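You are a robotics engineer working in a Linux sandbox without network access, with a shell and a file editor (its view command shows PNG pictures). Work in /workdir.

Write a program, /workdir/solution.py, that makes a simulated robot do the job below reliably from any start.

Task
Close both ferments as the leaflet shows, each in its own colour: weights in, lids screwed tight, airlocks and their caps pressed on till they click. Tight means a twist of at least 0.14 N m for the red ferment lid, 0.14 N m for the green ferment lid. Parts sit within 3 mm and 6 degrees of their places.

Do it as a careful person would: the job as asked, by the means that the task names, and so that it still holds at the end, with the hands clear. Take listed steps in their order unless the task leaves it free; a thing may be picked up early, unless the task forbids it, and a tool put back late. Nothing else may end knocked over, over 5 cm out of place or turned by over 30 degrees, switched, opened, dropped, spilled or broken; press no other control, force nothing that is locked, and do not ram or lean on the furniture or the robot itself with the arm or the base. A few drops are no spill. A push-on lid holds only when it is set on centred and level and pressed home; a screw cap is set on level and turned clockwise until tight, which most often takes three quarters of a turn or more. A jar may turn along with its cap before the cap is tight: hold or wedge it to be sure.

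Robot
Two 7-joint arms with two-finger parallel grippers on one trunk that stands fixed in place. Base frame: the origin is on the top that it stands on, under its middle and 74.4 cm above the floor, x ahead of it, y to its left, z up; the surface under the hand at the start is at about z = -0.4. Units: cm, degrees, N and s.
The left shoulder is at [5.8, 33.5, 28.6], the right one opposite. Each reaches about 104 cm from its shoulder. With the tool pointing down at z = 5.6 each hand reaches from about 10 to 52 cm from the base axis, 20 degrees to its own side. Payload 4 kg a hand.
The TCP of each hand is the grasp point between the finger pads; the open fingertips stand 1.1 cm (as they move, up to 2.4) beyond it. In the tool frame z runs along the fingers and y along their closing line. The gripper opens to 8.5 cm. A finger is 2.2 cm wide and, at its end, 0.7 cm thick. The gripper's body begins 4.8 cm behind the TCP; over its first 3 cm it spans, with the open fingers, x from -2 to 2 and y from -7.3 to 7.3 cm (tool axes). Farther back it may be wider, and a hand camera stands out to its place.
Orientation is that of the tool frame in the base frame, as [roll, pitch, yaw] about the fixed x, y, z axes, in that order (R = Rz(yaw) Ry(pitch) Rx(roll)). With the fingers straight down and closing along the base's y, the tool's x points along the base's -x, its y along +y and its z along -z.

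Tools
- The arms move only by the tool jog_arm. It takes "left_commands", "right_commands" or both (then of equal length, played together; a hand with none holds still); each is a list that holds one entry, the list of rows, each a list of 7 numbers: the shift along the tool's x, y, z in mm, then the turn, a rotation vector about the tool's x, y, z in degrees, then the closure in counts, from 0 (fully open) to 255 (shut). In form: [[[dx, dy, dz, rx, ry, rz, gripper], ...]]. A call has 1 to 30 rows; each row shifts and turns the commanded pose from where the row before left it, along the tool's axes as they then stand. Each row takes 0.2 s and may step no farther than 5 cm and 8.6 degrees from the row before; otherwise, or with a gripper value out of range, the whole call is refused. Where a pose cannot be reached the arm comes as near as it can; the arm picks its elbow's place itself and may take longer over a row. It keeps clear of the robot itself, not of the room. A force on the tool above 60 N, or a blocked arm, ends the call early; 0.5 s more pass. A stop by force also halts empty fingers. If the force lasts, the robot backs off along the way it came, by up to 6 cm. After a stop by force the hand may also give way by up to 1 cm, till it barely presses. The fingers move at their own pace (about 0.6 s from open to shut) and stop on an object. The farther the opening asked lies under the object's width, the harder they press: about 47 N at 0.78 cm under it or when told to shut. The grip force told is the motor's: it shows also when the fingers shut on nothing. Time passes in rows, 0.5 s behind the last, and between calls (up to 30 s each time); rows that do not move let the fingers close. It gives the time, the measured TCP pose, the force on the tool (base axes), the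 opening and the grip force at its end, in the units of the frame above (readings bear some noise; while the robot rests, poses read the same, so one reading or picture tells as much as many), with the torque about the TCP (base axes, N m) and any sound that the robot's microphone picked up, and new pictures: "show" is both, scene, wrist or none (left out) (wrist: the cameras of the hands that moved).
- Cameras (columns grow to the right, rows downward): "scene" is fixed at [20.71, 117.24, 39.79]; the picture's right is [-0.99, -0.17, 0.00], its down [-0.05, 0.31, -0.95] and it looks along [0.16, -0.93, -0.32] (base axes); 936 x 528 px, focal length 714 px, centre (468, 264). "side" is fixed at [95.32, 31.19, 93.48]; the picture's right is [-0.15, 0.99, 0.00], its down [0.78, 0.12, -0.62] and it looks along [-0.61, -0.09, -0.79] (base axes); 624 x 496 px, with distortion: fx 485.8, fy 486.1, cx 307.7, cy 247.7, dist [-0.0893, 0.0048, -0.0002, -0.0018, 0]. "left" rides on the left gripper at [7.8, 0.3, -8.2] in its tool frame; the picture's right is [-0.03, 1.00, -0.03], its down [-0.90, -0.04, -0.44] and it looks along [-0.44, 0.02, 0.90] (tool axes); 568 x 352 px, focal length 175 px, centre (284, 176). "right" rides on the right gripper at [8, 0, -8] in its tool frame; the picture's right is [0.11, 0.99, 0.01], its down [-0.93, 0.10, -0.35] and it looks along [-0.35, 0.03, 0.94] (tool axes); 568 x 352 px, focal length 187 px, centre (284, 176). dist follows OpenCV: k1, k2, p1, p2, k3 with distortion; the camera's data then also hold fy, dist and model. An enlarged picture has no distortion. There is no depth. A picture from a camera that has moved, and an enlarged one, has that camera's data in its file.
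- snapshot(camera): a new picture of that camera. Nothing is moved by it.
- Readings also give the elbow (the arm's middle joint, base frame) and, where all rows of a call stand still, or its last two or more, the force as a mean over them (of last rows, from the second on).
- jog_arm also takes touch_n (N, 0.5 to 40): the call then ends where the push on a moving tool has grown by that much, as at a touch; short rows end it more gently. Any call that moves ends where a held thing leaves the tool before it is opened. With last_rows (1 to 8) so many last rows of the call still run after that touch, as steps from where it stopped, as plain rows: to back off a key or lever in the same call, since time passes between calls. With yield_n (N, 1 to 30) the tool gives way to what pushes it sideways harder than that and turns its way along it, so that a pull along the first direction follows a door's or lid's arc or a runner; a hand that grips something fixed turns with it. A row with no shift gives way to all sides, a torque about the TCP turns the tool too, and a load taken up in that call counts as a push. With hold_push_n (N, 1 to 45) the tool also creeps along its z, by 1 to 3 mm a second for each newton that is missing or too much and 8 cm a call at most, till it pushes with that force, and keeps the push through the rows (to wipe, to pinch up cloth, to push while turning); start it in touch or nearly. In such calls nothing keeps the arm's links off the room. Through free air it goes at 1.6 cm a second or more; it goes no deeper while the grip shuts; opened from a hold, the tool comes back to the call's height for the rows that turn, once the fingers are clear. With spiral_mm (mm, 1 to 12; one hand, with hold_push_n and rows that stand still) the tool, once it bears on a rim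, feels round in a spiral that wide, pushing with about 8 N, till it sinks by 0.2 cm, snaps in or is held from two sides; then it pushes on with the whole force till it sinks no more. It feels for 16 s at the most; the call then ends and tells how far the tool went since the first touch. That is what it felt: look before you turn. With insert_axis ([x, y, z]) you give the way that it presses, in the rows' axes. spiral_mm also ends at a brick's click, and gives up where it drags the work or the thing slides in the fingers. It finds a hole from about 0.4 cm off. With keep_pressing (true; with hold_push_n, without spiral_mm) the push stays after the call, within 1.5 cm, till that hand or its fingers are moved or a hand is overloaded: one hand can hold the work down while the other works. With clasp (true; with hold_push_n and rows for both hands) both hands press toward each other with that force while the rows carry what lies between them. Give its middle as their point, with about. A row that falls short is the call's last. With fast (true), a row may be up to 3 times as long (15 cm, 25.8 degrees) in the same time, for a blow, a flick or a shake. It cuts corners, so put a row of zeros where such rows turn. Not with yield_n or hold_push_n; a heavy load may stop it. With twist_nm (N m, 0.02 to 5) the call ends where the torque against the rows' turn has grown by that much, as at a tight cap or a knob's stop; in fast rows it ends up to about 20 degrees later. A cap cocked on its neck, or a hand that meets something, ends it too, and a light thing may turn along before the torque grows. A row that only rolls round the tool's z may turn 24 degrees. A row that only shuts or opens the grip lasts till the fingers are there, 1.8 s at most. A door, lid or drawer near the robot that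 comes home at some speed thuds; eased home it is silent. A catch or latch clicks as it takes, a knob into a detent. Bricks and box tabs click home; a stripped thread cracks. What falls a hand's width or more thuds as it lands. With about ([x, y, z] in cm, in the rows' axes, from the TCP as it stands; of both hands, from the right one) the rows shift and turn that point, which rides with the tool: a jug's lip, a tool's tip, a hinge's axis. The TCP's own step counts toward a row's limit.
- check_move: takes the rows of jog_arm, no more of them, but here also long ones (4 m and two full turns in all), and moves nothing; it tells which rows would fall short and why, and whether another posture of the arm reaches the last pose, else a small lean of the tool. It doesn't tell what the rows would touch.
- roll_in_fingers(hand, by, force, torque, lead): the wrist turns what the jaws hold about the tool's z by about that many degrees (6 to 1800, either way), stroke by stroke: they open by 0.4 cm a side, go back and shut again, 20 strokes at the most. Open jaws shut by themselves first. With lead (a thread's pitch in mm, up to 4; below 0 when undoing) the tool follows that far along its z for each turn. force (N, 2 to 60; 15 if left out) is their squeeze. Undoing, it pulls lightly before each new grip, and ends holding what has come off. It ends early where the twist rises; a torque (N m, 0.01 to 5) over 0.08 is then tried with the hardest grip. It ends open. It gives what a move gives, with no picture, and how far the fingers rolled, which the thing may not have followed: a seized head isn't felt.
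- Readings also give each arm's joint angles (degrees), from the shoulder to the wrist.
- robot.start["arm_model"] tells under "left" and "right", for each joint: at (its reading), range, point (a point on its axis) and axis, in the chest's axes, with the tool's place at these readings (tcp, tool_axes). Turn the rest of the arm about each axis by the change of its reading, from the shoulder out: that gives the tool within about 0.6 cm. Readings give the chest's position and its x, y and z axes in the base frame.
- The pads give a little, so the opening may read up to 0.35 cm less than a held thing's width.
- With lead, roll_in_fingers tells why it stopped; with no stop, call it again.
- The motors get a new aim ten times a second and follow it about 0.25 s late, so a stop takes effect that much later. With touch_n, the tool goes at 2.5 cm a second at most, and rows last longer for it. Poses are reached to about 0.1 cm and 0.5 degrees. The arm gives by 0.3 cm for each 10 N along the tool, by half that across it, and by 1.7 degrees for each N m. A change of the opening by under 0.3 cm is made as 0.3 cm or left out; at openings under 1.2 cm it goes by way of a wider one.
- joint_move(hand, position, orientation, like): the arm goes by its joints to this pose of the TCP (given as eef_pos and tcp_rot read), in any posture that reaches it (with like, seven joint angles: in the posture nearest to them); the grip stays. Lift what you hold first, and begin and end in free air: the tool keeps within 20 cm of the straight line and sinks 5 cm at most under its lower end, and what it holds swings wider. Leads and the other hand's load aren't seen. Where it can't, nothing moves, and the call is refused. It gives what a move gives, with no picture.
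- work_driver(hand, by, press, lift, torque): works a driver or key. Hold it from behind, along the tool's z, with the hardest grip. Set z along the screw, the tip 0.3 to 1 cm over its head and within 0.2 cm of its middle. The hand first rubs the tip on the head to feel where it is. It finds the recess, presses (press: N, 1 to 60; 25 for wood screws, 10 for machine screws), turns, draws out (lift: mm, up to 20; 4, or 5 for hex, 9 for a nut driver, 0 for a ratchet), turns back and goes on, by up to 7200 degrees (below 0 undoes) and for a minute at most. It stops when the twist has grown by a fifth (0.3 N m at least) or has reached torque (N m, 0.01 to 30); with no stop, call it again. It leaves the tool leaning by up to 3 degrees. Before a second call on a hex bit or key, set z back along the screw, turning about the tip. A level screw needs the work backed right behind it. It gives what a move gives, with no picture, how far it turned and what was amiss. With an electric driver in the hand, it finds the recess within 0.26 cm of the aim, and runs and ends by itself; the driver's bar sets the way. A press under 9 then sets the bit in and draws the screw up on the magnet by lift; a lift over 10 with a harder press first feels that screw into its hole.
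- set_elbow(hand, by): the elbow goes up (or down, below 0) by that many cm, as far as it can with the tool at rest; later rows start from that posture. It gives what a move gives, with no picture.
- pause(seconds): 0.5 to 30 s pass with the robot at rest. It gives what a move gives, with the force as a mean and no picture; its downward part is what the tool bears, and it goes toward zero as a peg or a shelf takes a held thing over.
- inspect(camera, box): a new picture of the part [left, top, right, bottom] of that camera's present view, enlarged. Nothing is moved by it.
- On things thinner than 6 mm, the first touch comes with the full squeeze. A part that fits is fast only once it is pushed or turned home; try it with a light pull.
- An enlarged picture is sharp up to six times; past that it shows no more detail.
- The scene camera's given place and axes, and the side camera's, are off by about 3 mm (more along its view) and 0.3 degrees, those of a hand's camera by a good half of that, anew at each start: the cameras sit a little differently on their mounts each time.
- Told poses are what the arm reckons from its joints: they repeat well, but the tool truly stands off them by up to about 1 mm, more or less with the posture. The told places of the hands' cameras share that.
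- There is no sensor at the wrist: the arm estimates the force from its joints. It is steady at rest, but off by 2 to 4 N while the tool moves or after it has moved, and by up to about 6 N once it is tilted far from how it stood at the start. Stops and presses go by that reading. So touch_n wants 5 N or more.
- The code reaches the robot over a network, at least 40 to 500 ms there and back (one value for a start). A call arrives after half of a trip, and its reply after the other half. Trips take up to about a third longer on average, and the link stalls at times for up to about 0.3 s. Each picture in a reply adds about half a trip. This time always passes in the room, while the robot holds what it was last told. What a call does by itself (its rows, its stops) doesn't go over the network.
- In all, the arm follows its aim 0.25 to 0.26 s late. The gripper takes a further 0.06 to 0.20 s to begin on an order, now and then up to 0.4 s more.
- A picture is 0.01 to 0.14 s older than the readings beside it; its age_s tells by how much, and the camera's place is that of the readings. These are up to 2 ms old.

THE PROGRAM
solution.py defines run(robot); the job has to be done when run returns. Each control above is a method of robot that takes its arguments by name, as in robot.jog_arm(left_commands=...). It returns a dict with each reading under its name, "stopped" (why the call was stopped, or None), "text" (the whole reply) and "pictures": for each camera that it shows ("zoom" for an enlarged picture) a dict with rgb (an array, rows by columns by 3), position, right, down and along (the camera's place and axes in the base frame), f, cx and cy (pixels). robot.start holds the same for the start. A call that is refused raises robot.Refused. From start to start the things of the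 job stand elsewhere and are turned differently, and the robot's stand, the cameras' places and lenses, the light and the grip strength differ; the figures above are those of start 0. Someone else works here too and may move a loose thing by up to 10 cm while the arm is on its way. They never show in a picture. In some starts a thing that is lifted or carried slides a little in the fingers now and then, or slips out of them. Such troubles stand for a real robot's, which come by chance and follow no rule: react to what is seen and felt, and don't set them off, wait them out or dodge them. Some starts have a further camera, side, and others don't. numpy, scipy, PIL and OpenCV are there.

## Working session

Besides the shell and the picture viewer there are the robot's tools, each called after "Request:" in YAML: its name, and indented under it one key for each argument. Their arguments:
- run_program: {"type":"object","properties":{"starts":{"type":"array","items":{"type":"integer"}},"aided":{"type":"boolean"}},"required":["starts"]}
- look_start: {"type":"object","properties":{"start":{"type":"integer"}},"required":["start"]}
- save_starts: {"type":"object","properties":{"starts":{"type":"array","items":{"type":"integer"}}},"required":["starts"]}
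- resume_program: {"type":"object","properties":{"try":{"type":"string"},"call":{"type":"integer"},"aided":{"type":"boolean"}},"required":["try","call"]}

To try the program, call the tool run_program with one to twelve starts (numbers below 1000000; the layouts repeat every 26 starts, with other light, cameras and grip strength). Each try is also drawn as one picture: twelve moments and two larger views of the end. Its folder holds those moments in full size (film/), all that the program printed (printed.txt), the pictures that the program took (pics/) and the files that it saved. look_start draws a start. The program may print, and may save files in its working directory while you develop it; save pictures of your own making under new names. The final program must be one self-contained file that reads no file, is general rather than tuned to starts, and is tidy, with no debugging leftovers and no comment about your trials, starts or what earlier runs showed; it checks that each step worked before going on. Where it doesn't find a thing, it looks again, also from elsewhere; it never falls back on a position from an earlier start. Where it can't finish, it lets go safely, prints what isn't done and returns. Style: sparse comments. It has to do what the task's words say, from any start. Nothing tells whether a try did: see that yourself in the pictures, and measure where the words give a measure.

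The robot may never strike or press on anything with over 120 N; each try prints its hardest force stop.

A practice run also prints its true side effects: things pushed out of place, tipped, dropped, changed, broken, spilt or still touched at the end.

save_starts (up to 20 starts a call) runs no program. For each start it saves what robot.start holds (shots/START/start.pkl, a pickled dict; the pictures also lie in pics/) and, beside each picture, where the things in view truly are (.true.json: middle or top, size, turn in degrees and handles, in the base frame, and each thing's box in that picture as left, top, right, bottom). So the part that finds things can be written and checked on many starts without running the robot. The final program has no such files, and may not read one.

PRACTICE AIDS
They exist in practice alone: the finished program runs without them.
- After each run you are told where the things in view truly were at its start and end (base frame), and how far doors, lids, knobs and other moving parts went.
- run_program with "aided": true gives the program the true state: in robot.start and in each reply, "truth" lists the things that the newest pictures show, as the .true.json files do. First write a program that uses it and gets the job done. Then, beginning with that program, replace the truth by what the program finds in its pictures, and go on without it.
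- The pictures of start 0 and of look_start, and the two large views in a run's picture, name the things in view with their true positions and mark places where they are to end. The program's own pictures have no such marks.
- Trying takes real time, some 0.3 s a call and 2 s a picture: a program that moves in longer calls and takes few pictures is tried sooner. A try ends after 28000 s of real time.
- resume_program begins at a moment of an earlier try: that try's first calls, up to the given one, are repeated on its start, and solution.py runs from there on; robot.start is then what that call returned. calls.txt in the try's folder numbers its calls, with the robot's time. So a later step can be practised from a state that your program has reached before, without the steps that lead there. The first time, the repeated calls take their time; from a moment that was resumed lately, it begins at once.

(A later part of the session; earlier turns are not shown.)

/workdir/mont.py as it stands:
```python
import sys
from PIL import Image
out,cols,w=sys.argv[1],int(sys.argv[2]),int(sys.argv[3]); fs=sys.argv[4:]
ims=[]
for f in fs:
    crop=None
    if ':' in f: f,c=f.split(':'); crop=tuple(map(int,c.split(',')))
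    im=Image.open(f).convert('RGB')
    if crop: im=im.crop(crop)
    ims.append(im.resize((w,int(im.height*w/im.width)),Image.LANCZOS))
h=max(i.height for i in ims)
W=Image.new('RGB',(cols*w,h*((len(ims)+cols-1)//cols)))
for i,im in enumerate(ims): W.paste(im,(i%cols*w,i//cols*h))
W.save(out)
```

Request:
run_program:
  starts: [362,363,364,365,366,367,368,369,371]

```text
start 362: the program ran to its end; ended at 1005 s after 667 calls; force stops 0; side effects: none; picture: runs/077_start362/film.png
truly, at the start (base frame, cm): ferment stand middle [22.3, -6.8, 1.2], turned -88.0 degrees; chilli jar middle [33.2, 13.8, 2.5], turned -171.0 degrees; pickle weight middle [20.8, 23.2, 2.2], turned 55.0 degrees; airlock bell middle [33.0, 34.9, 0.6], turned -76.0 degrees; gherkin jar middle [37.5, -43.5, 6.5], turned -89.0 degrees; pickle weight middle [28.4, -44.9, 2.2], turned -83.0 degrees; airlock bell middle [42.6, -27.9, 0.6], turned -86.0 degrees; red ferment lid middle [27.2, 43.6, 1.8], turned -147.0 degrees; red airlock middle [12.8, 21.9, 1.3], turned 118.0 degrees; red airlock cap middle [16.4, 44.3, 1.4], turned 53.0 degrees; green ferment lid middle [27.2, -36.0, 1.8], turned -83.0 degrees; green airlock middle [36.3, -34.8, 5.0], turned -83.0 degrees; green airlock cap middle [27.0, -26.7, 1.4], turned -20.0 degrees; butter muslin middle [55.5, 4.3, 2.8], its own corners [[42.2, 2.9, 3.5], [53.6, -4.2, 0.0], [59.5, -6.4, 1.7], [55.1, 4.9, 6.1]], 28% lying open; enamel tray middle [54.5, 0.6, 0.8], turned -73.0 degrees; ferment leaflet middle [54.3, 41.0, 12.8], turned -81.0 degrees
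truly, at the end (base frame, cm): ferment stand middle [22.3, -6.8, 1.2], turned -88.0 degrees; chilli jar middle [22.5, -1.2, 6.8], turned 36.0 degrees; pickle weight middle [22.4, -1.2, 10.3], turned 58.0 degrees; airlock bell middle [22.5, -1.1, 17.2], turned 43.0 degrees; gherkin jar middle [22.7, -12.3, 6.8], turned -39.0 degrees; pickle weight middle [22.7, -12.3, 10.3], turned -60.0 degrees; airlock bell middle [22.8, -12.2, 17.2], turned 1.0 degrees; red ferment lid middle [22.5, -1.2, 12.3], turned 16.0 degrees; red airlock middle [22.5, -1.2, 16.4], turned 89.0 degrees; red airlock cap middle [22.5, -1.2, 20.4], turned 10.0 degrees; green ferment lid middle [22.7, -12.3, 12.3], turned -61.0 degrees; green airlock middle [22.7, -12.3, 16.4], turned -32.0 degrees; green airlock cap middle [22.7, -12.3, 20.4], turned -29.0 degrees; little jam jar middle [11.5, -85.9, 3.0], turned -75.0 degrees; address label middle [34.9, -87.9, 7.1], turned -83.0 degrees; fruit leather box middle [20.9, -87.5, 1.8], turned -35.0 degrees
Both ferments are closed.

start 363: the program ran to its end; ended at 1143 s after 670 calls; force stops 0; side effects: none; picture: runs/077_start363/film.png
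truly, at the start (base frame, cm): ferment stand middle [22.1, -4.3, 1.2], turned -71.0 degrees; chilli jar middle [29.5, 17.8, 6.5], turned 34.0 degrees; pickle weight middle [19.5, 19.8, 2.1], turned 93.0 degrees; airlock bell middle [26.6, 41.2, 2.6], turned 142.0 degrees; gherkin jar middle [29.0, -49.6, 6.5], turned -94.0 degrees; pickle weight middle [19.8, -50.2, 2.1], turned -88.0 degrees; airlock bell middle [28.9, -31.8, 2.6], turned -124.0 degrees; red ferment lid middle [32.3, 27.0, 1.7], turned -88.0 degrees; red airlock middle [31.1, 35.9, 2.3], turned -58.0 degrees; red airlock cap middle [24.7, 38.3, 1.4], turned 33.0 degrees; green ferment lid middle [19.5, -41.2, 1.7], turned -88.0 degrees; green airlock middle [28.7, -40.9, 5.0], turned -88.0 degrees; green airlock cap middle [21.4, -29.7, 1.4], turned 129.0 degrees; ferment leaflet middle [51.9, 34.1, 12.8], turned -91.0 degrees; butter muslin middle [53.6, -5.8, 2.7], its own corners [[42.8, 2.0, 3.4], [46.6, -10.9, -0.1], [49.5, -16.5, 1.5], [53.7, -5.1, 6.1]], 28% lying open; enamel tray middle [50.4, -7.9, 0.8], turned -115.0 degrees
truly, at the end (base frame, cm): ferment stand middle [22.1, -4.3, 1.2], turned -71.0 degrees; chilli jar middle [20.7, 1.2, 6.8], turned 41.0 degrees; pickle weight middle [20.7, 1.1, 10.2], turned 85.0 degrees; airlock bell middle [20.7, 1.2, 17.1], turned 86.0 degrees; gherkin jar middle [24.3, -9.5, 6.8], turned -27.0 degrees; pickle weight middle [24.4, -9.6, 10.2], turned -81.0 degrees; airlock bell middle [24.3, -9.5, 17.1], turned -102.0 degrees; red ferment lid middle [20.7, 1.2, 12.2], turned 142.0 degrees; red airlock middle [20.7, 1.2, 16.3], turned 56.0 degrees; red airlock cap middle [20.7, 1.2, 20.3], turned -68.0 degrees; green ferment lid middle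 [24.3, -9.5, 12.2], turned -173.0 degrees; green airlock middle [24.3, -9.5, 16.3], turned -54.0 degrees; green airlock cap middle [24.3, -9.5, 20.3], turned 107.0 degrees; address label middle [20.0, -91.7, 7.0], turned -90.0 degrees; label feeder middle [22.6, -91.7, 3.3], turned -90.0 degrees; fruit leather box middle [7.5, -85.7, 1.3], turned -86.0 degrees
Setback: the green ferment's weight has moved.
Both ferments are closed.

start 364: the program ran to its end; ended at 1279 s after 661 calls; force stops 0; side effects: none; picture: runs/077_start364/film.png
truly, at the start (base frame, cm): ferment stand middle [23.6, 6.3, 1.3], turned -124.0 degrees; chilli jar middle [38.1, 38.5, 6.6], turned -90.0 degrees; pickle weight middle [24.2, 36.6, 2.2], turned 21.0 degrees; airlock bell middle [38.5, 56.6, 2.7], turned 11.0 degrees; gherkin jar middle [27.5, -31.2, 6.6], turned -105.0 degrees; pickle weight middle [18.3, -30.1, 2.2], turned -99.0 degrees; airlock bell middle [31.2, -11.5, 2.7], turned 69.0 degrees; red ferment lid middle [24.5, 46.0, 1.6], turned -45.0 degrees; red airlock middle [39.4, 47.1, 5.1], turned -99.0 degrees; red airlock cap middle [30.6, 61.4, 1.1], turned 35.0 degrees; green ferment lid middle [19.7, -21.2, 1.8], turned -99.0 degrees; green airlock middle [44.6, -19.3, 1.2], turned -6.0 degrees; green airlock cap middle [16.4, -9.7, 1.1], turned -6.0 degrees; ferment leaflet middle [65.9, 44.7, 12.9], turned -104.0 degrees; chilli board middle [34.7, 47.3, 0.8], turned -99.0 degrees; butter muslin middle [59.4, 12.0, 2.8], its own corners [[46.6, 15.9, 3.5], [54.4, 4.8, 0.1], [59.1, 0.4, 1.7], [59.3, 12.6, 6.2]], 28% lying open
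truly, at the end (base frame, cm): ferment stand middle [23.7, 6.2, 1.3], turned -124.0 degrees; chilli jar middle [27.1, 10.8, 6.9], turned -168.0 degrees; pickle weight middle [27.1, 10.9, 10.3], turned -57.0 degrees; airlock bell middle [27.1, 10.9, 17.3], turned -71.0 degrees; gherkin jar middle [20.9, 1.6, 6.9], turned -109.0 degrees; pickle weight middle [20.8, 1.6, 10.3], turned -104.0 degrees; airlock bell middle [20.9, 1.6, 17.3], turned 64.0 degrees; red ferment lid middle [27.1, 10.8, 12.4], turned 162.0 degrees; red airlock middle [27.1, 10.8, 16.4], turned 180.0 degrees; red airlock cap middle [27.1, 10.8, 20.4], turned -71.0 degrees; green ferment lid middle [20.9, 1.6, 12.4], turned 124.0 degrees; green airlock middle [20.9, 1.6, 16.4], turned 2.0 degrees; green airlock cap middle [20.9, 1.6, 20.4], turned -17.0 degrees; address label middle [12.8, -73.2, 7.1], turned -99.0 degrees; label feeder middle [15.3, -73.6, 3.4], turned -99.0 degrees; mint tea caddy middle [-0.9, -76.7, 3.1], turned -109.0 degrees
Both ferments are closed.

start 365: the program ran to its end; ended at 1007 s after 663 calls; force stops 0; side effects: none; picture: runs/077_start365/film.png
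truly, at the start (base frame, cm): ferment stand middle [23.5, -12.5, 0.9], turned -52.0 degrees; chilli jar middle [22.1, 26.4, 6.2], turned -110.0 degrees; pickle weight middle [18.3, 15.3, 1.5], turned -21.0 degrees; airlock bell middle [21.1, 41.5, 2.4], turned 153.0 degrees; gherkin jar middle [38.2, -52.2, 6.2], turned -91.0 degrees; pickle weight middle [29.1, -53.3, 1.9], turned -85.0 degrees; airlock bell middle [38.3, -33.2, 2.4], turned 21.0 degrees; red ferment lid middle [12.8, 24.1, 1.2], turned -98.0 degrees; red airlock middle [33.2, 31.5, 0.9], turned -2.0 degrees; red airlock cap middle [17.4, 42.0, 0.9], turned 32.0 degrees; green ferment lid middle [28.3, -44.3, 1.5], turned -85.0 degrees; green airlock middle [41.1, -42.0, 2.1], turned -33.0 degrees; green airlock cap middle [31.5, -33.7, 1.1], turned -122.0 degrees; butter muslin middle [57.3, 1.3, 2.5], its own corners [[44.8, 5.8, 3.2], [52.0, -5.5, -0.3], [56.4, -10.2, 1.3], [57.4, 1.9, 6.0]], 28% lying open; ferment leaflet middle [47.4, 37.1, 12.5], turned -83.0 degrees; enamel tray middle [54.9, -1.6, 0.5], turned -99.0 degrees
truly, at the end (base frame, cm): ferment stand middle [23.5, -12.5, 0.9], turned -53.0 degrees; chilli jar middle [20.3, -7.7, 6.5], turned -88.0 degrees; pickle weight middle [20.3, -7.8, 10.0], turned -49.0 degrees; airlock bell middle [20.2, -7.8, 16.9], turned 114.0 degrees; gherkin jar middle [27.0, -16.6, 6.5], turned -27.0 degrees; pickle weight middle [27.0, -16.4, 10.0], turned -36.0 degrees; airlock bell middle [27.1, -16.7, 16.9], turned 61.0 degrees; red ferment lid middle [20.3, -7.7, 12.0], turned 149.0 degrees; red airlock middle [20.3, -7.7, 16.0], turned 1.0 degrees; red airlock cap middle [20.3, -7.7, 20.1], turned -139.0 degrees; green ferment lid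 middle [27.0, -16.6, 12.0], turned -168.0 degrees; green airlock middle [27.0, -16.6, 16.0], turned -17.0 degrees; green airlock cap middle [27.0, -16.6, 20.1], turned -98.0 degrees; little jam jar middle [12.7, -90.7, 2.7], turned -74.0 degrees; address label middle [36.2, -92.3, 6.8], turned -82.0 degrees; fruit leather box middle [25.2, -90.9, 1.0], turned -61.0 degrees
Both ferments are closed.

start 366: the program ran to its end; ended at 1157 s after 716 calls; force stops 0; side effects: none; picture: runs/077_start366/film.png
truly, at the start (base frame, cm): ferment stand middle [25.5, -14.4, 1.6], turned -66.0 degrees; chilli jar middle [37.8, 20.2, 6.9], turned 7.0 degrees; pickle weight middle [22.1, 18.3, 2.6], turned -180.0 degrees; airlock bell middle [39.4, 33.5, 3.1], turned -89.0 degrees; gherkin jar middle [30.4, -53.2, 6.9], turned -100.0 degrees; pickle weight middle [21.2, -52.9, 2.6], turned -94.0 degrees; airlock bell middle [29.8, -35.0, 3.1], turned 131.0 degrees; red ferment lid middle [26.5, 28.2, 2.2], turned 0.0 degrees; red airlock middle [37.4, 28.5, 2.8], turned -50.0 degrees; red airlock cap middle [28.1, 38.1, 1.8], turned -37.0 degrees; green ferment lid middle [21.8, -43.9, 2.2], turned -94.0 degrees; green airlock middle [37.5, -45.7, 1.7], turned -82.0 degrees; green airlock cap middle [24.1, -36.3, 1.8], turned 42.0 degrees; ferment leaflet middle [58.5, 24.8, 13.2], turned -86.0 degrees; chilli board middle [30.7, 25.7, 1.2], turned -94.0 degrees; butter muslin middle [59.8, -9.1, 3.2], its own corners [[46.8, -6.5, 3.9], [55.5, -16.6, 0.4], [60.5, -20.5, 2.0], [59.6, -8.4, 6.5]], 28% lying open
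truly, at the end (base frame, cm): ferment stand middle [25.5, -14.4, 1.6], turned -66.0 degrees; chilli jar middle [23.4, -9.2, 7.2], turned -51.0 degrees; pickle weight middle [23.5, -9.2, 10.7], turned 156.0 degrees; airlock bell middle [23.4, -9.3, 17.6], turned -155.0 degrees; gherkin jar middle [28.0, -19.3, 7.2], turned -25.0 degrees; pickle weight middle [28.0, -19.4, 10.7], turned -49.0 degrees; airlock bell middle [28.0, -19.4, 17.6], turned 149.0 degrees; red ferment lid middle [23.4, -9.2, 12.7], turned -81.0 degrees; red airlock middle [23.4, -9.2, 16.7], turned 43.0 degrees; red airlock cap middle [23.4, -9.2, 20.8], turned -104.0 degrees; green ferment lid middle [28.0, -19.3, 12.7], turned -142.0 degrees; green airlock middle [28.0, -19.3, 16.7], turned 95.0 degrees; green airlock cap middle [28.0, -19.3, 20.8], turned 81.0 degrees; address label middle [19.5, -96.4, 7.5], turned -94.0 degrees; label feeder middle [22.1, -96.5, 3.7], turned -94.0 degrees
Setback: the red ferment's weight has moved.
Both ferments are closed.

start 367: the program ran to its end; ended at 1072 s after 656 calls; force stops 0; side effects: none; picture: runs/077_start367/film.png
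truly, at the start (base frame, cm): ferment stand middle [21.4, -13.2, 0.9], turned -130.0 degrees; chilli jar middle [46.2, 16.7, 4.8], turned -104.0 degrees; pickle weight middle [21.2, 20.7, 1.5], turned 63.0 degrees; airlock bell middle [29.1, 20.0, 2.4], turned -171.0 degrees; gherkin jar middle [26.2, -51.0, 6.2], turned -104.0 degrees; pickle weight middle [17.1, -50.0, 1.9], turned -98.0 degrees; airlock bell middle [31.1, -43.5, 2.4], turned 105.0 degrees; red ferment lid middle [41.9, 35.3, 1.5], turned 6.0 degrees; red airlock middle [33.9, 34.9, 2.1], turned -26.0 degrees; red airlock cap middle [24.3, 29.2, 1.1], turned 45.0 degrees; green ferment lid middle [18.3, -41.1, 1.5], turned -98.0 degrees; green airlock middle [37.1, -32.5, 0.9], turned -133.0 degrees; green airlock cap middle [18.2, -33.2, 1.1], turned -144.0 degrees; blue t-shirt middle [48.8, -42.6, 1.7], its own corners (two of the hem, then the upper outer ends) [[54.3, -33.8, -0.6], [50.8, -37.6, 1.0], [46.2, -30.1, 1.0], [56.3, -51.2, -0.6]], the middle of its top edge [43.9, -35.0, -0.6], 23% lying open; butter muslin middle [52.8, -15.0, 2.4], its own corners [[40.2, -10.8, 3.2], [47.7, -22.0, -0.3], [52.2, -26.5, 1.2], [52.7, -14.4, 5.8]], 28% lying open; enamel tray middle [50.4, -18.0, 0.5], turned -98.0 degrees
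truly, at the end (base frame, cm): ferment stand middle [21.7, -13.0, 0.9], turned -130.0 degrees; chilli jar middle [25.7, -8.9, 6.5], turned 97.0 degrees; pickle weight middle [25.8, -8.9, 10.0], turned 50.0 degrees; airlock bell middle [25.7, -8.9, 16.9], turned 179.0 degrees; gherkin jar middle [18.4, -17.5, 6.5], turned -99.0 degrees; pickle weight middle [18.2, -17.5, 10.0], turned -37.0 degrees; airlock bell middle [18.4, -17.5, 16.9], turned 121.0 degrees; red ferment lid middle [25.7, -8.9, 12.0], turned -157.0 degrees; red airlock middle [25.7, -8.9, 16.0], turned 18.0 degrees; red airlock cap middle [25.7, -8.9, 20.1], turned 65.0 degrees; green ferment lid middle [18.4, -17.5, 12.0], turned -165.0 degrees; green airlock middle [18.4, -17.5, 16.0], turned 162.0 degrees; green airlock cap middle [18.4, -17.5, 20.1], turned -82.0 degrees; address label middle [12.0, -93.1, 6.8], turned -98.0 degrees; label feeder middle [14.6, -93.4, 3.0], turned -98.0 degrees; fruit leather box middle [2.4, -87.2, 1.0], turned -110.0 degrees
Both ferments are closed.

start 368: the program ran to its end; ended at 985 s after 657 calls; force stops 0; side effects: none; picture: runs/077_start368/film.png
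truly, at the start (base frame, cm): ferment stand middle [23.1, -17.5, 0.8], turned -128.0 degrees; chilli jar middle [39.5, 12.6, 6.1], turned 118.0 degrees; pickle weight middle [25.1, 10.6, 1.8], turned 147.0 degrees; airlock bell middle [36.8, 26.7, 2.3], turned -82.0 degrees; gherkin jar middle [21.5, -61.8, 6.1], turned -112.0 degrees; pickle weight middle [12.6, -59.4, 1.8], turned -106.0 degrees; airlock bell middle [29.9, -47.3, 2.3], turned 45.0 degrees; red ferment lid middle [30.5, 22.5, 1.4], turned -102.0 degrees; red airlock middle [43.5, 31.2, 2.0], turned 68.0 degrees; red airlock cap middle [33.7, 34.9, 0.7], turned 129.0 degrees; green ferment lid middle [15.1, -50.8, 1.4], turned -106.0 degrees; green airlock middle [24.0, -53.4, 4.6], turned -106.0 degrees; green airlock cap middle [16.3, -39.1, 1.0], turned 112.0 degrees; ferment leaflet middle [61.6, 15.3, 12.4], turned -100.0 degrees; chilli board middle [34.8, 21.1, 0.4], turned -102.0 degrees; gherkin board middle [19.3, -52.6, 0.4], turned -106.0 degrees
truly, at the end (base frame, cm): ferment stand middle [23.2, -17.5, 0.8], turned -128.0 degrees; chilli jar middle [26.7, -13.2, 6.4], turned 121.0 degrees; pickle weight middle [26.7, -13.1, 9.9], turned 115.0 degrees; airlock bell middle [26.7, -13.1, 16.8], turned -131.0 degrees; gherkin jar middle [20.0, -22.0, 6.4], turned -156.0 degrees; pickle weight middle [20.0, -22.1, 9.9], turned 15.0 degrees; airlock bell middle [20.0, -22.0, 16.8], turned 53.0 degrees; red ferment lid middle [26.7, -13.2, 11.9], turned 127.0 degrees; red airlock middle [26.7, -13.2, 16.0], turned 38.0 degrees; red airlock cap middle [26.7, -13.2, 20.0], turned -31.0 degrees; green ferment lid middle [20.0, -22.0, 11.9], turned -76.0 degrees; green airlock middle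 [20.0, -22.0, 16.0], turned -69.0 degrees; green airlock cap middle [20.0, -22.0, 20.0], turned 179.0 degrees; address label middle [5.9, -98.0, 6.7], turned -102.0 degrees; gherkin board middle [19.3, -52.5, 0.4], turned -106.0 degrees
Setback: the red ferment's weight has moved.
Both ferments are closed.

start 369: the program ran to its end; ended at 1048 s after 677 calls; force stops 0; side effects: none; picture: runs/077_start369/film.png
truly, at the start (base frame, cm): ferment stand middle [29.8, -7.5, 1.5], turned -98.0 degrees; chilli jar middle [29.8, 24.6, 6.8], turned 134.0 degrees; pickle weight middle [15.1, 21.4, 2.4], turned -37.0 degrees; airlock bell middle [24.1, 45.5, 2.9], turned -18.0 degrees; gherkin jar middle [36.8, -44.3, 6.8], turned -89.0 degrees; pickle weight middle [27.7, -45.7, 2.4], turned -83.0 degrees; airlock bell middle [36.6, -27.1, 2.9], turned -110.0 degrees; red ferment lid middle [19.9, 33.3, 2.0], turned -108.0 degrees; red airlock middle [38.8, 31.4, 1.4], turned 156.0 degrees; red airlock cap middle [31.5, 41.0, 1.3], turned -98.0 degrees; green ferment lid middle [26.6, -36.8, 2.0], turned -83.0 degrees; green airlock middle [21.9, -28.0, 2.6], turned -70.0 degrees; green airlock cap middle [32.0, -26.8, 1.7], turned -28.0 degrees; ferment leaflet middle [49.2, 40.1, 13.1], turned -81.0 degrees; butter muslin middle [55.2, 7.8, 3.0], its own corners [[41.9, 8.8, 3.7], [51.8, -0.2, 0.3], [57.3, -3.6, 1.9], [54.9, 8.4, 6.4]], 28% lying open; enamel tray middle [53.6, 4.3, 1.1], turned -84.0 degrees
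truly, at the end (base frame, cm): ferment stand middle [29.9, -7.5, 1.5], turned -98.0 degrees; chilli jar middle [30.9, -1.9, 7.1], turned 91.0 degrees; pickle weight middle [30.8, -1.9, 10.5], turned -85.0 degrees; airlock bell middle [30.9, -1.9, 17.5], turned -76.0 degrees; gherkin jar middle [29.3, -13.0, 7.1], turned -45.0 degrees; pickle weight middle [29.3, -13.1, 10.5], turned -53.0 degrees; airlock bell middle [29.3, -12.9, 17.5], turned -87.0 degrees; red ferment lid middle [30.9, -1.9, 12.6], turned 99.0 degrees; red airlock middle [30.9, -1.9, 16.6], turned 66.0 degrees; red airlock cap middle [30.9, -1.9, 20.6], turned 118.0 degrees; green ferment lid middle [29.3, -13.0, 12.6], turned -132.0 degrees; green airlock middle [29.3, -13.0, 16.6], turned 3.0 degrees; green airlock cap middle [29.3, -13.0, 20.6], turned -7.0 degrees; address label middle [34.0, -88.8, 7.4], turned -83.0 degrees; little jam jar middle [10.6, -86.6, 3.2], turned -75.0 degrees; fruit leather box middle [23.8, -88.0, 1.6], turned -67.0 degrees
Setback: the red ferment's weight has moved.
Both ferments are closed.

start 371: the program ran to its end; ended at 1245 s after 796 calls; force stops 0; side effects: none; picture: runs/077_start371/film.png
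truly, at the start (base frame, cm): ferment stand middle [31.1, -8.4, 0.7], turned -107.0 degrees; chilli jar middle [41.7, 28.1, 4.4], turned 101.0 degrees; pickle weight middle [27.3, 21.8, 1.7], turned -131.0 degrees; airlock bell middle [28.1, 43.0, 2.2], turned 159.0 degrees; gherkin jar middle [43.2, -44.8, 6.0], turned -86.0 degrees; pickle weight middle [34.2, -46.6, 1.7], turned -80.0 degrees; airlock bell middle [34.6, -26.1, 2.2], turned 1.0 degrees; red ferment lid middle [20.4, 32.7, 1.3], turned -78.0 degrees; red airlock middle [27.1, 37.3, 1.9], turned -58.0 degrees; red airlock cap middle [30.4, -28.0, 0.9], turned 160.0 degrees; green ferment lid middle [32.7, -37.7, 1.3], turned -80.0 degrees; green airlock middle [41.8, -36.2, 4.5], turned -80.0 degrees; green airlock cap middle [18.3, 43.6, 0.9], turned -50.0 degrees; ferment leaflet middle [51.7, 40.0, 12.3], turned -75.0 degrees; blue t-shirt middle [63.1, -34.1, 2.4], its own corners (two of the hem, then the upper outer ends) [[72.9, -34.2, -0.7], [65.5, -33.8, -0.8], [57.1, -36.5, -0.8], [70.5, -40.6, -0.8]], the middle of its top edge [61.3, -37.9, -0.5], 20% lying open; butter muslin middle [59.1, 6.5, 2.3], its own corners [[45.9, 5.1, 3.0], [57.3, -2.0, -0.5], [63.2, -4.3, 1.1], [58.7, 7.1, 5.6]], 28% lying open
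truly, at the end (base frame, cm): ferment stand middle [31.1, -8.3, 0.7], turned -107.0 degrees; chilli jar middle [33.1, -3.1, 6.3], turned 62.0 degrees; pickle weight middle [33.0, -3.0, 9.8], turned -134.0 degrees; airlock bell middle [33.2, -3.3, 16.7], turned 94.0 degrees; gherkin jar middle [29.6, -13.7, 6.3], turned -68.0 degrees; pickle weight middle [29.5, -13.7, 9.8], turned -21.0 degrees; airlock bell middle [29.6, -13.8, 16.7], turned 16.0 degrees; red ferment lid middle [33.1, -3.1, 11.8], turned 167.0 degrees; red airlock middle [33.1, -3.1, 15.9], turned -40.0 degrees; red airlock cap middle [33.1, -3.1, 19.9], turned 142.0 degrees; green ferment lid middle [29.6, -13.7, 11.8], turned -131.0 degrees; green airlock middle [29.6, -13.7, 15.9], turned -52.0 degrees; green airlock cap middle [29.6, -13.7, 19.9], turned -109.0 degrees; fruit leather box middle [29.3, -79.1, 3.6], turned -128.0 degrees; little jam jar middle [18.9, -88.2, 2.5], turned -72.0 degrees; address label middle [42.4, -89.3, 6.6], turned -80.0 degrees
Setback: the green ferment's weight slipped out.
Setback: the green ferment's weight has moved.
Setback: the green ferment's weight is not where it was.
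Both ferments are closed.
```

```bash
cd /workdir && python3 mont.py tmp/a.png 8 190 $(for r in 077_start366 077_start368 077_start369; do ls runs/$r/pics/*.png | sed -n 69,76p; done; for r in 077_start363 076_start357; do ls runs/$r/pics/*.png | sed -n 77,84p; done; for r in 076_start359; do ls runs/$r/pics/*.png | sed -n 85,92p; done); cmp solution.py runs/077_start371/solution.py && cmp solution.py tmp/solution_v13.py && echo same; grep -nE "^import|^from" solution.py; grep -nE "\bopen\(|pickle|truth|print\(" solution.py; grep -nE "^\s*#" solution.py | grep -v -- '-----'
```

```text
same
7:import contextlib
8:import functools
9:import itertools
10:import re
11:from dataclasses import dataclass, field
13:import cv2
14:import numpy as np
15:from scipy import ndimage
16:from scipy.spatial.transform import Rotation
1979:            print(f'Setback: {setback}.')
2006:        print(f"Not done: {', '.join(undone)}." if undone else 'Both ferments are closed.')
160:        # A stretched elbow counts as a joint's end.
508:                # Pale parts let some of what lies under them shine through.
838:# Each kind of part: what carries it, the height of its foot on that, and how far it slides in.
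1250:# The tilts at which a part may be set down: up to 55 degrees it settles upright, at 90 it stays lying.
1369:        # One place for the nearer hand, and one that both reach.
1380:        # Failing all else, an overturned part is moved as it lies to where there is room to right it.
1485:# How far back and down a level hand may go to see past its fingers.
1491:# Where the fingertips can bear on a part: the height of its top and the opening that meets it.
1493:# A jar that slides in the fingers is still held by its neck.
1517:        # From far down, a move by the joints would swing the tool wide.
1528:            # Rows leave it open which way a straight wrist will bend.
1891:        # Let go just short of its thread, the lid centres itself without jolting the weight in the jar.
```

View /workdir/tmp/a.png

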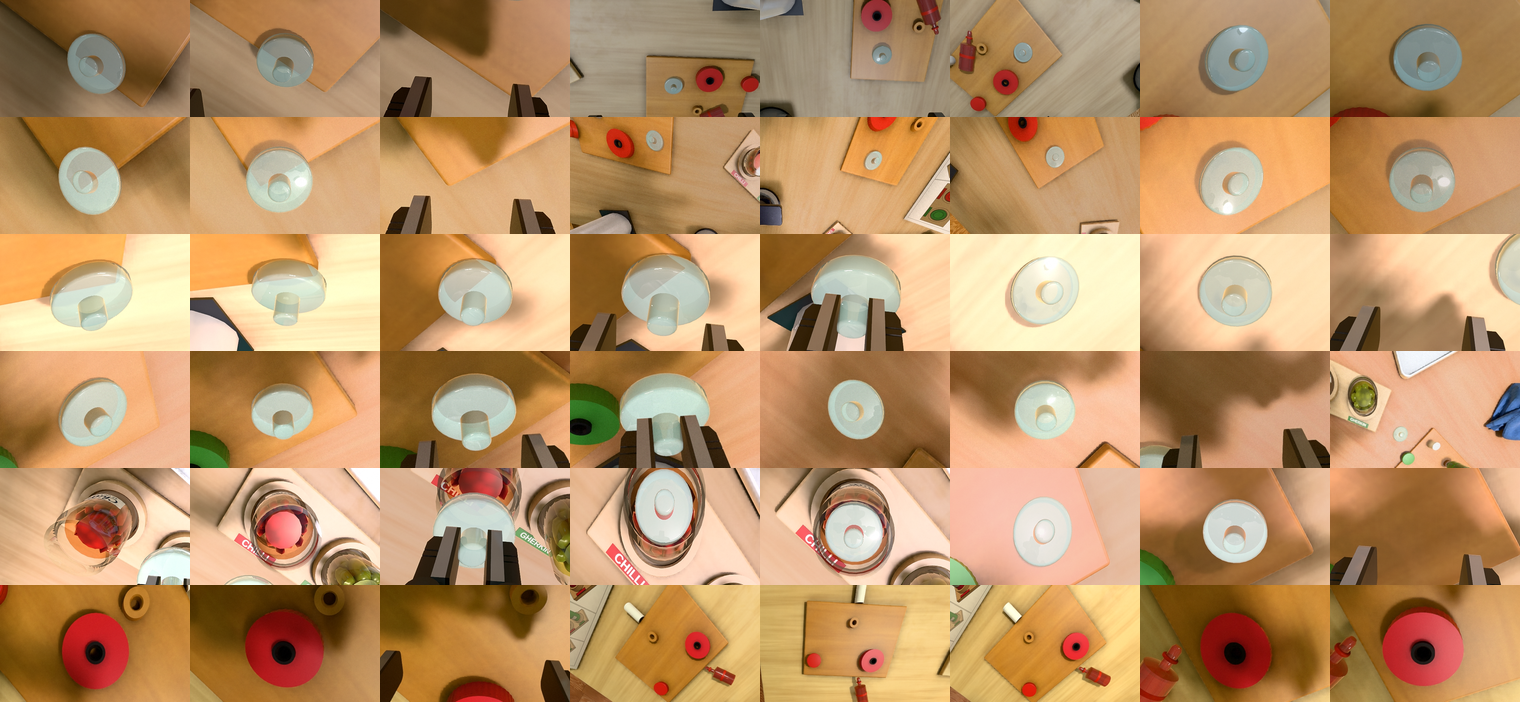

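View /workdir/runs/076_start354/film.png

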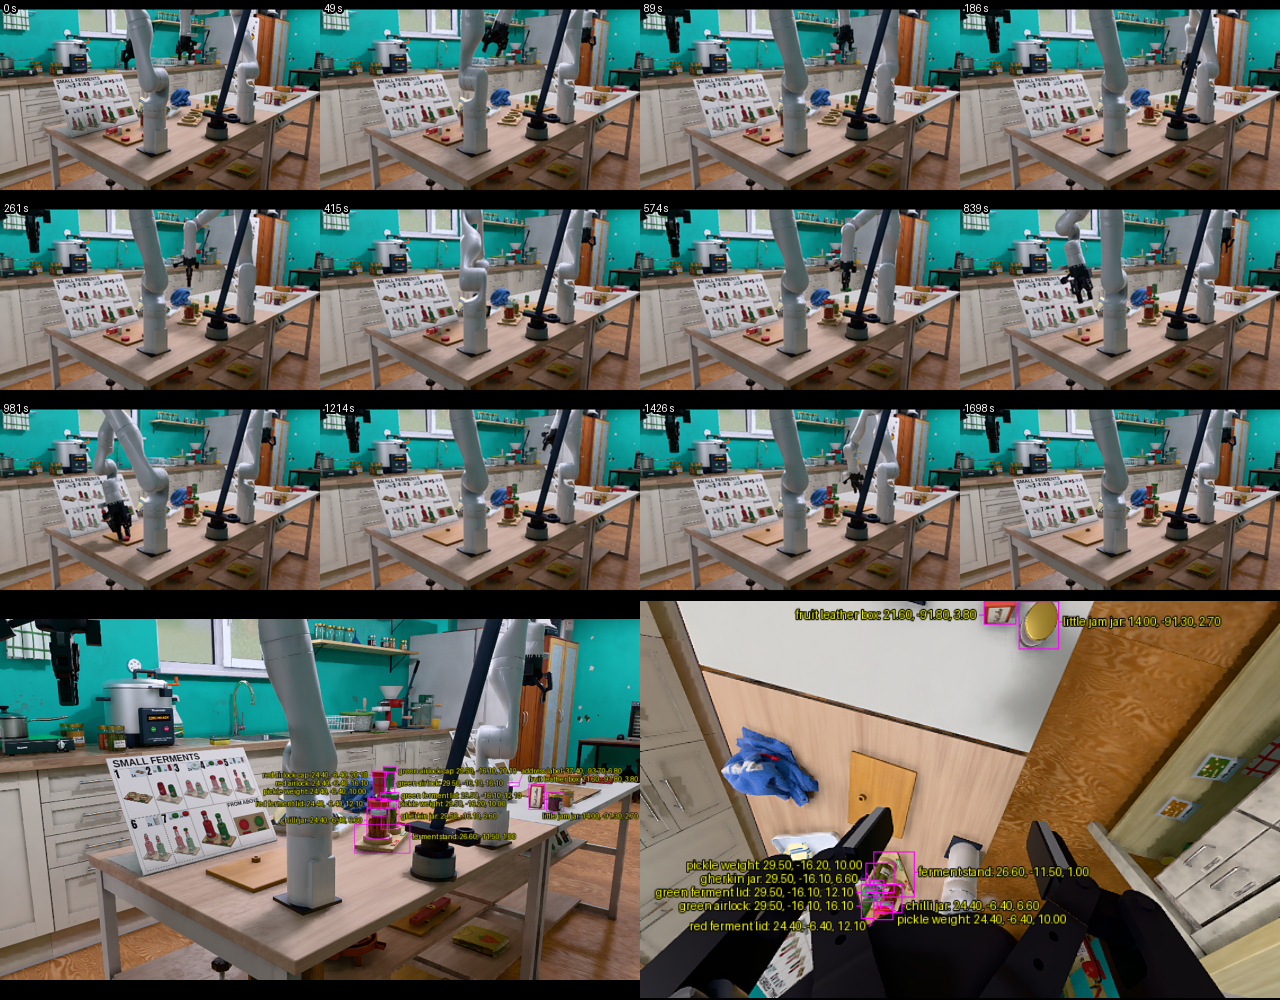

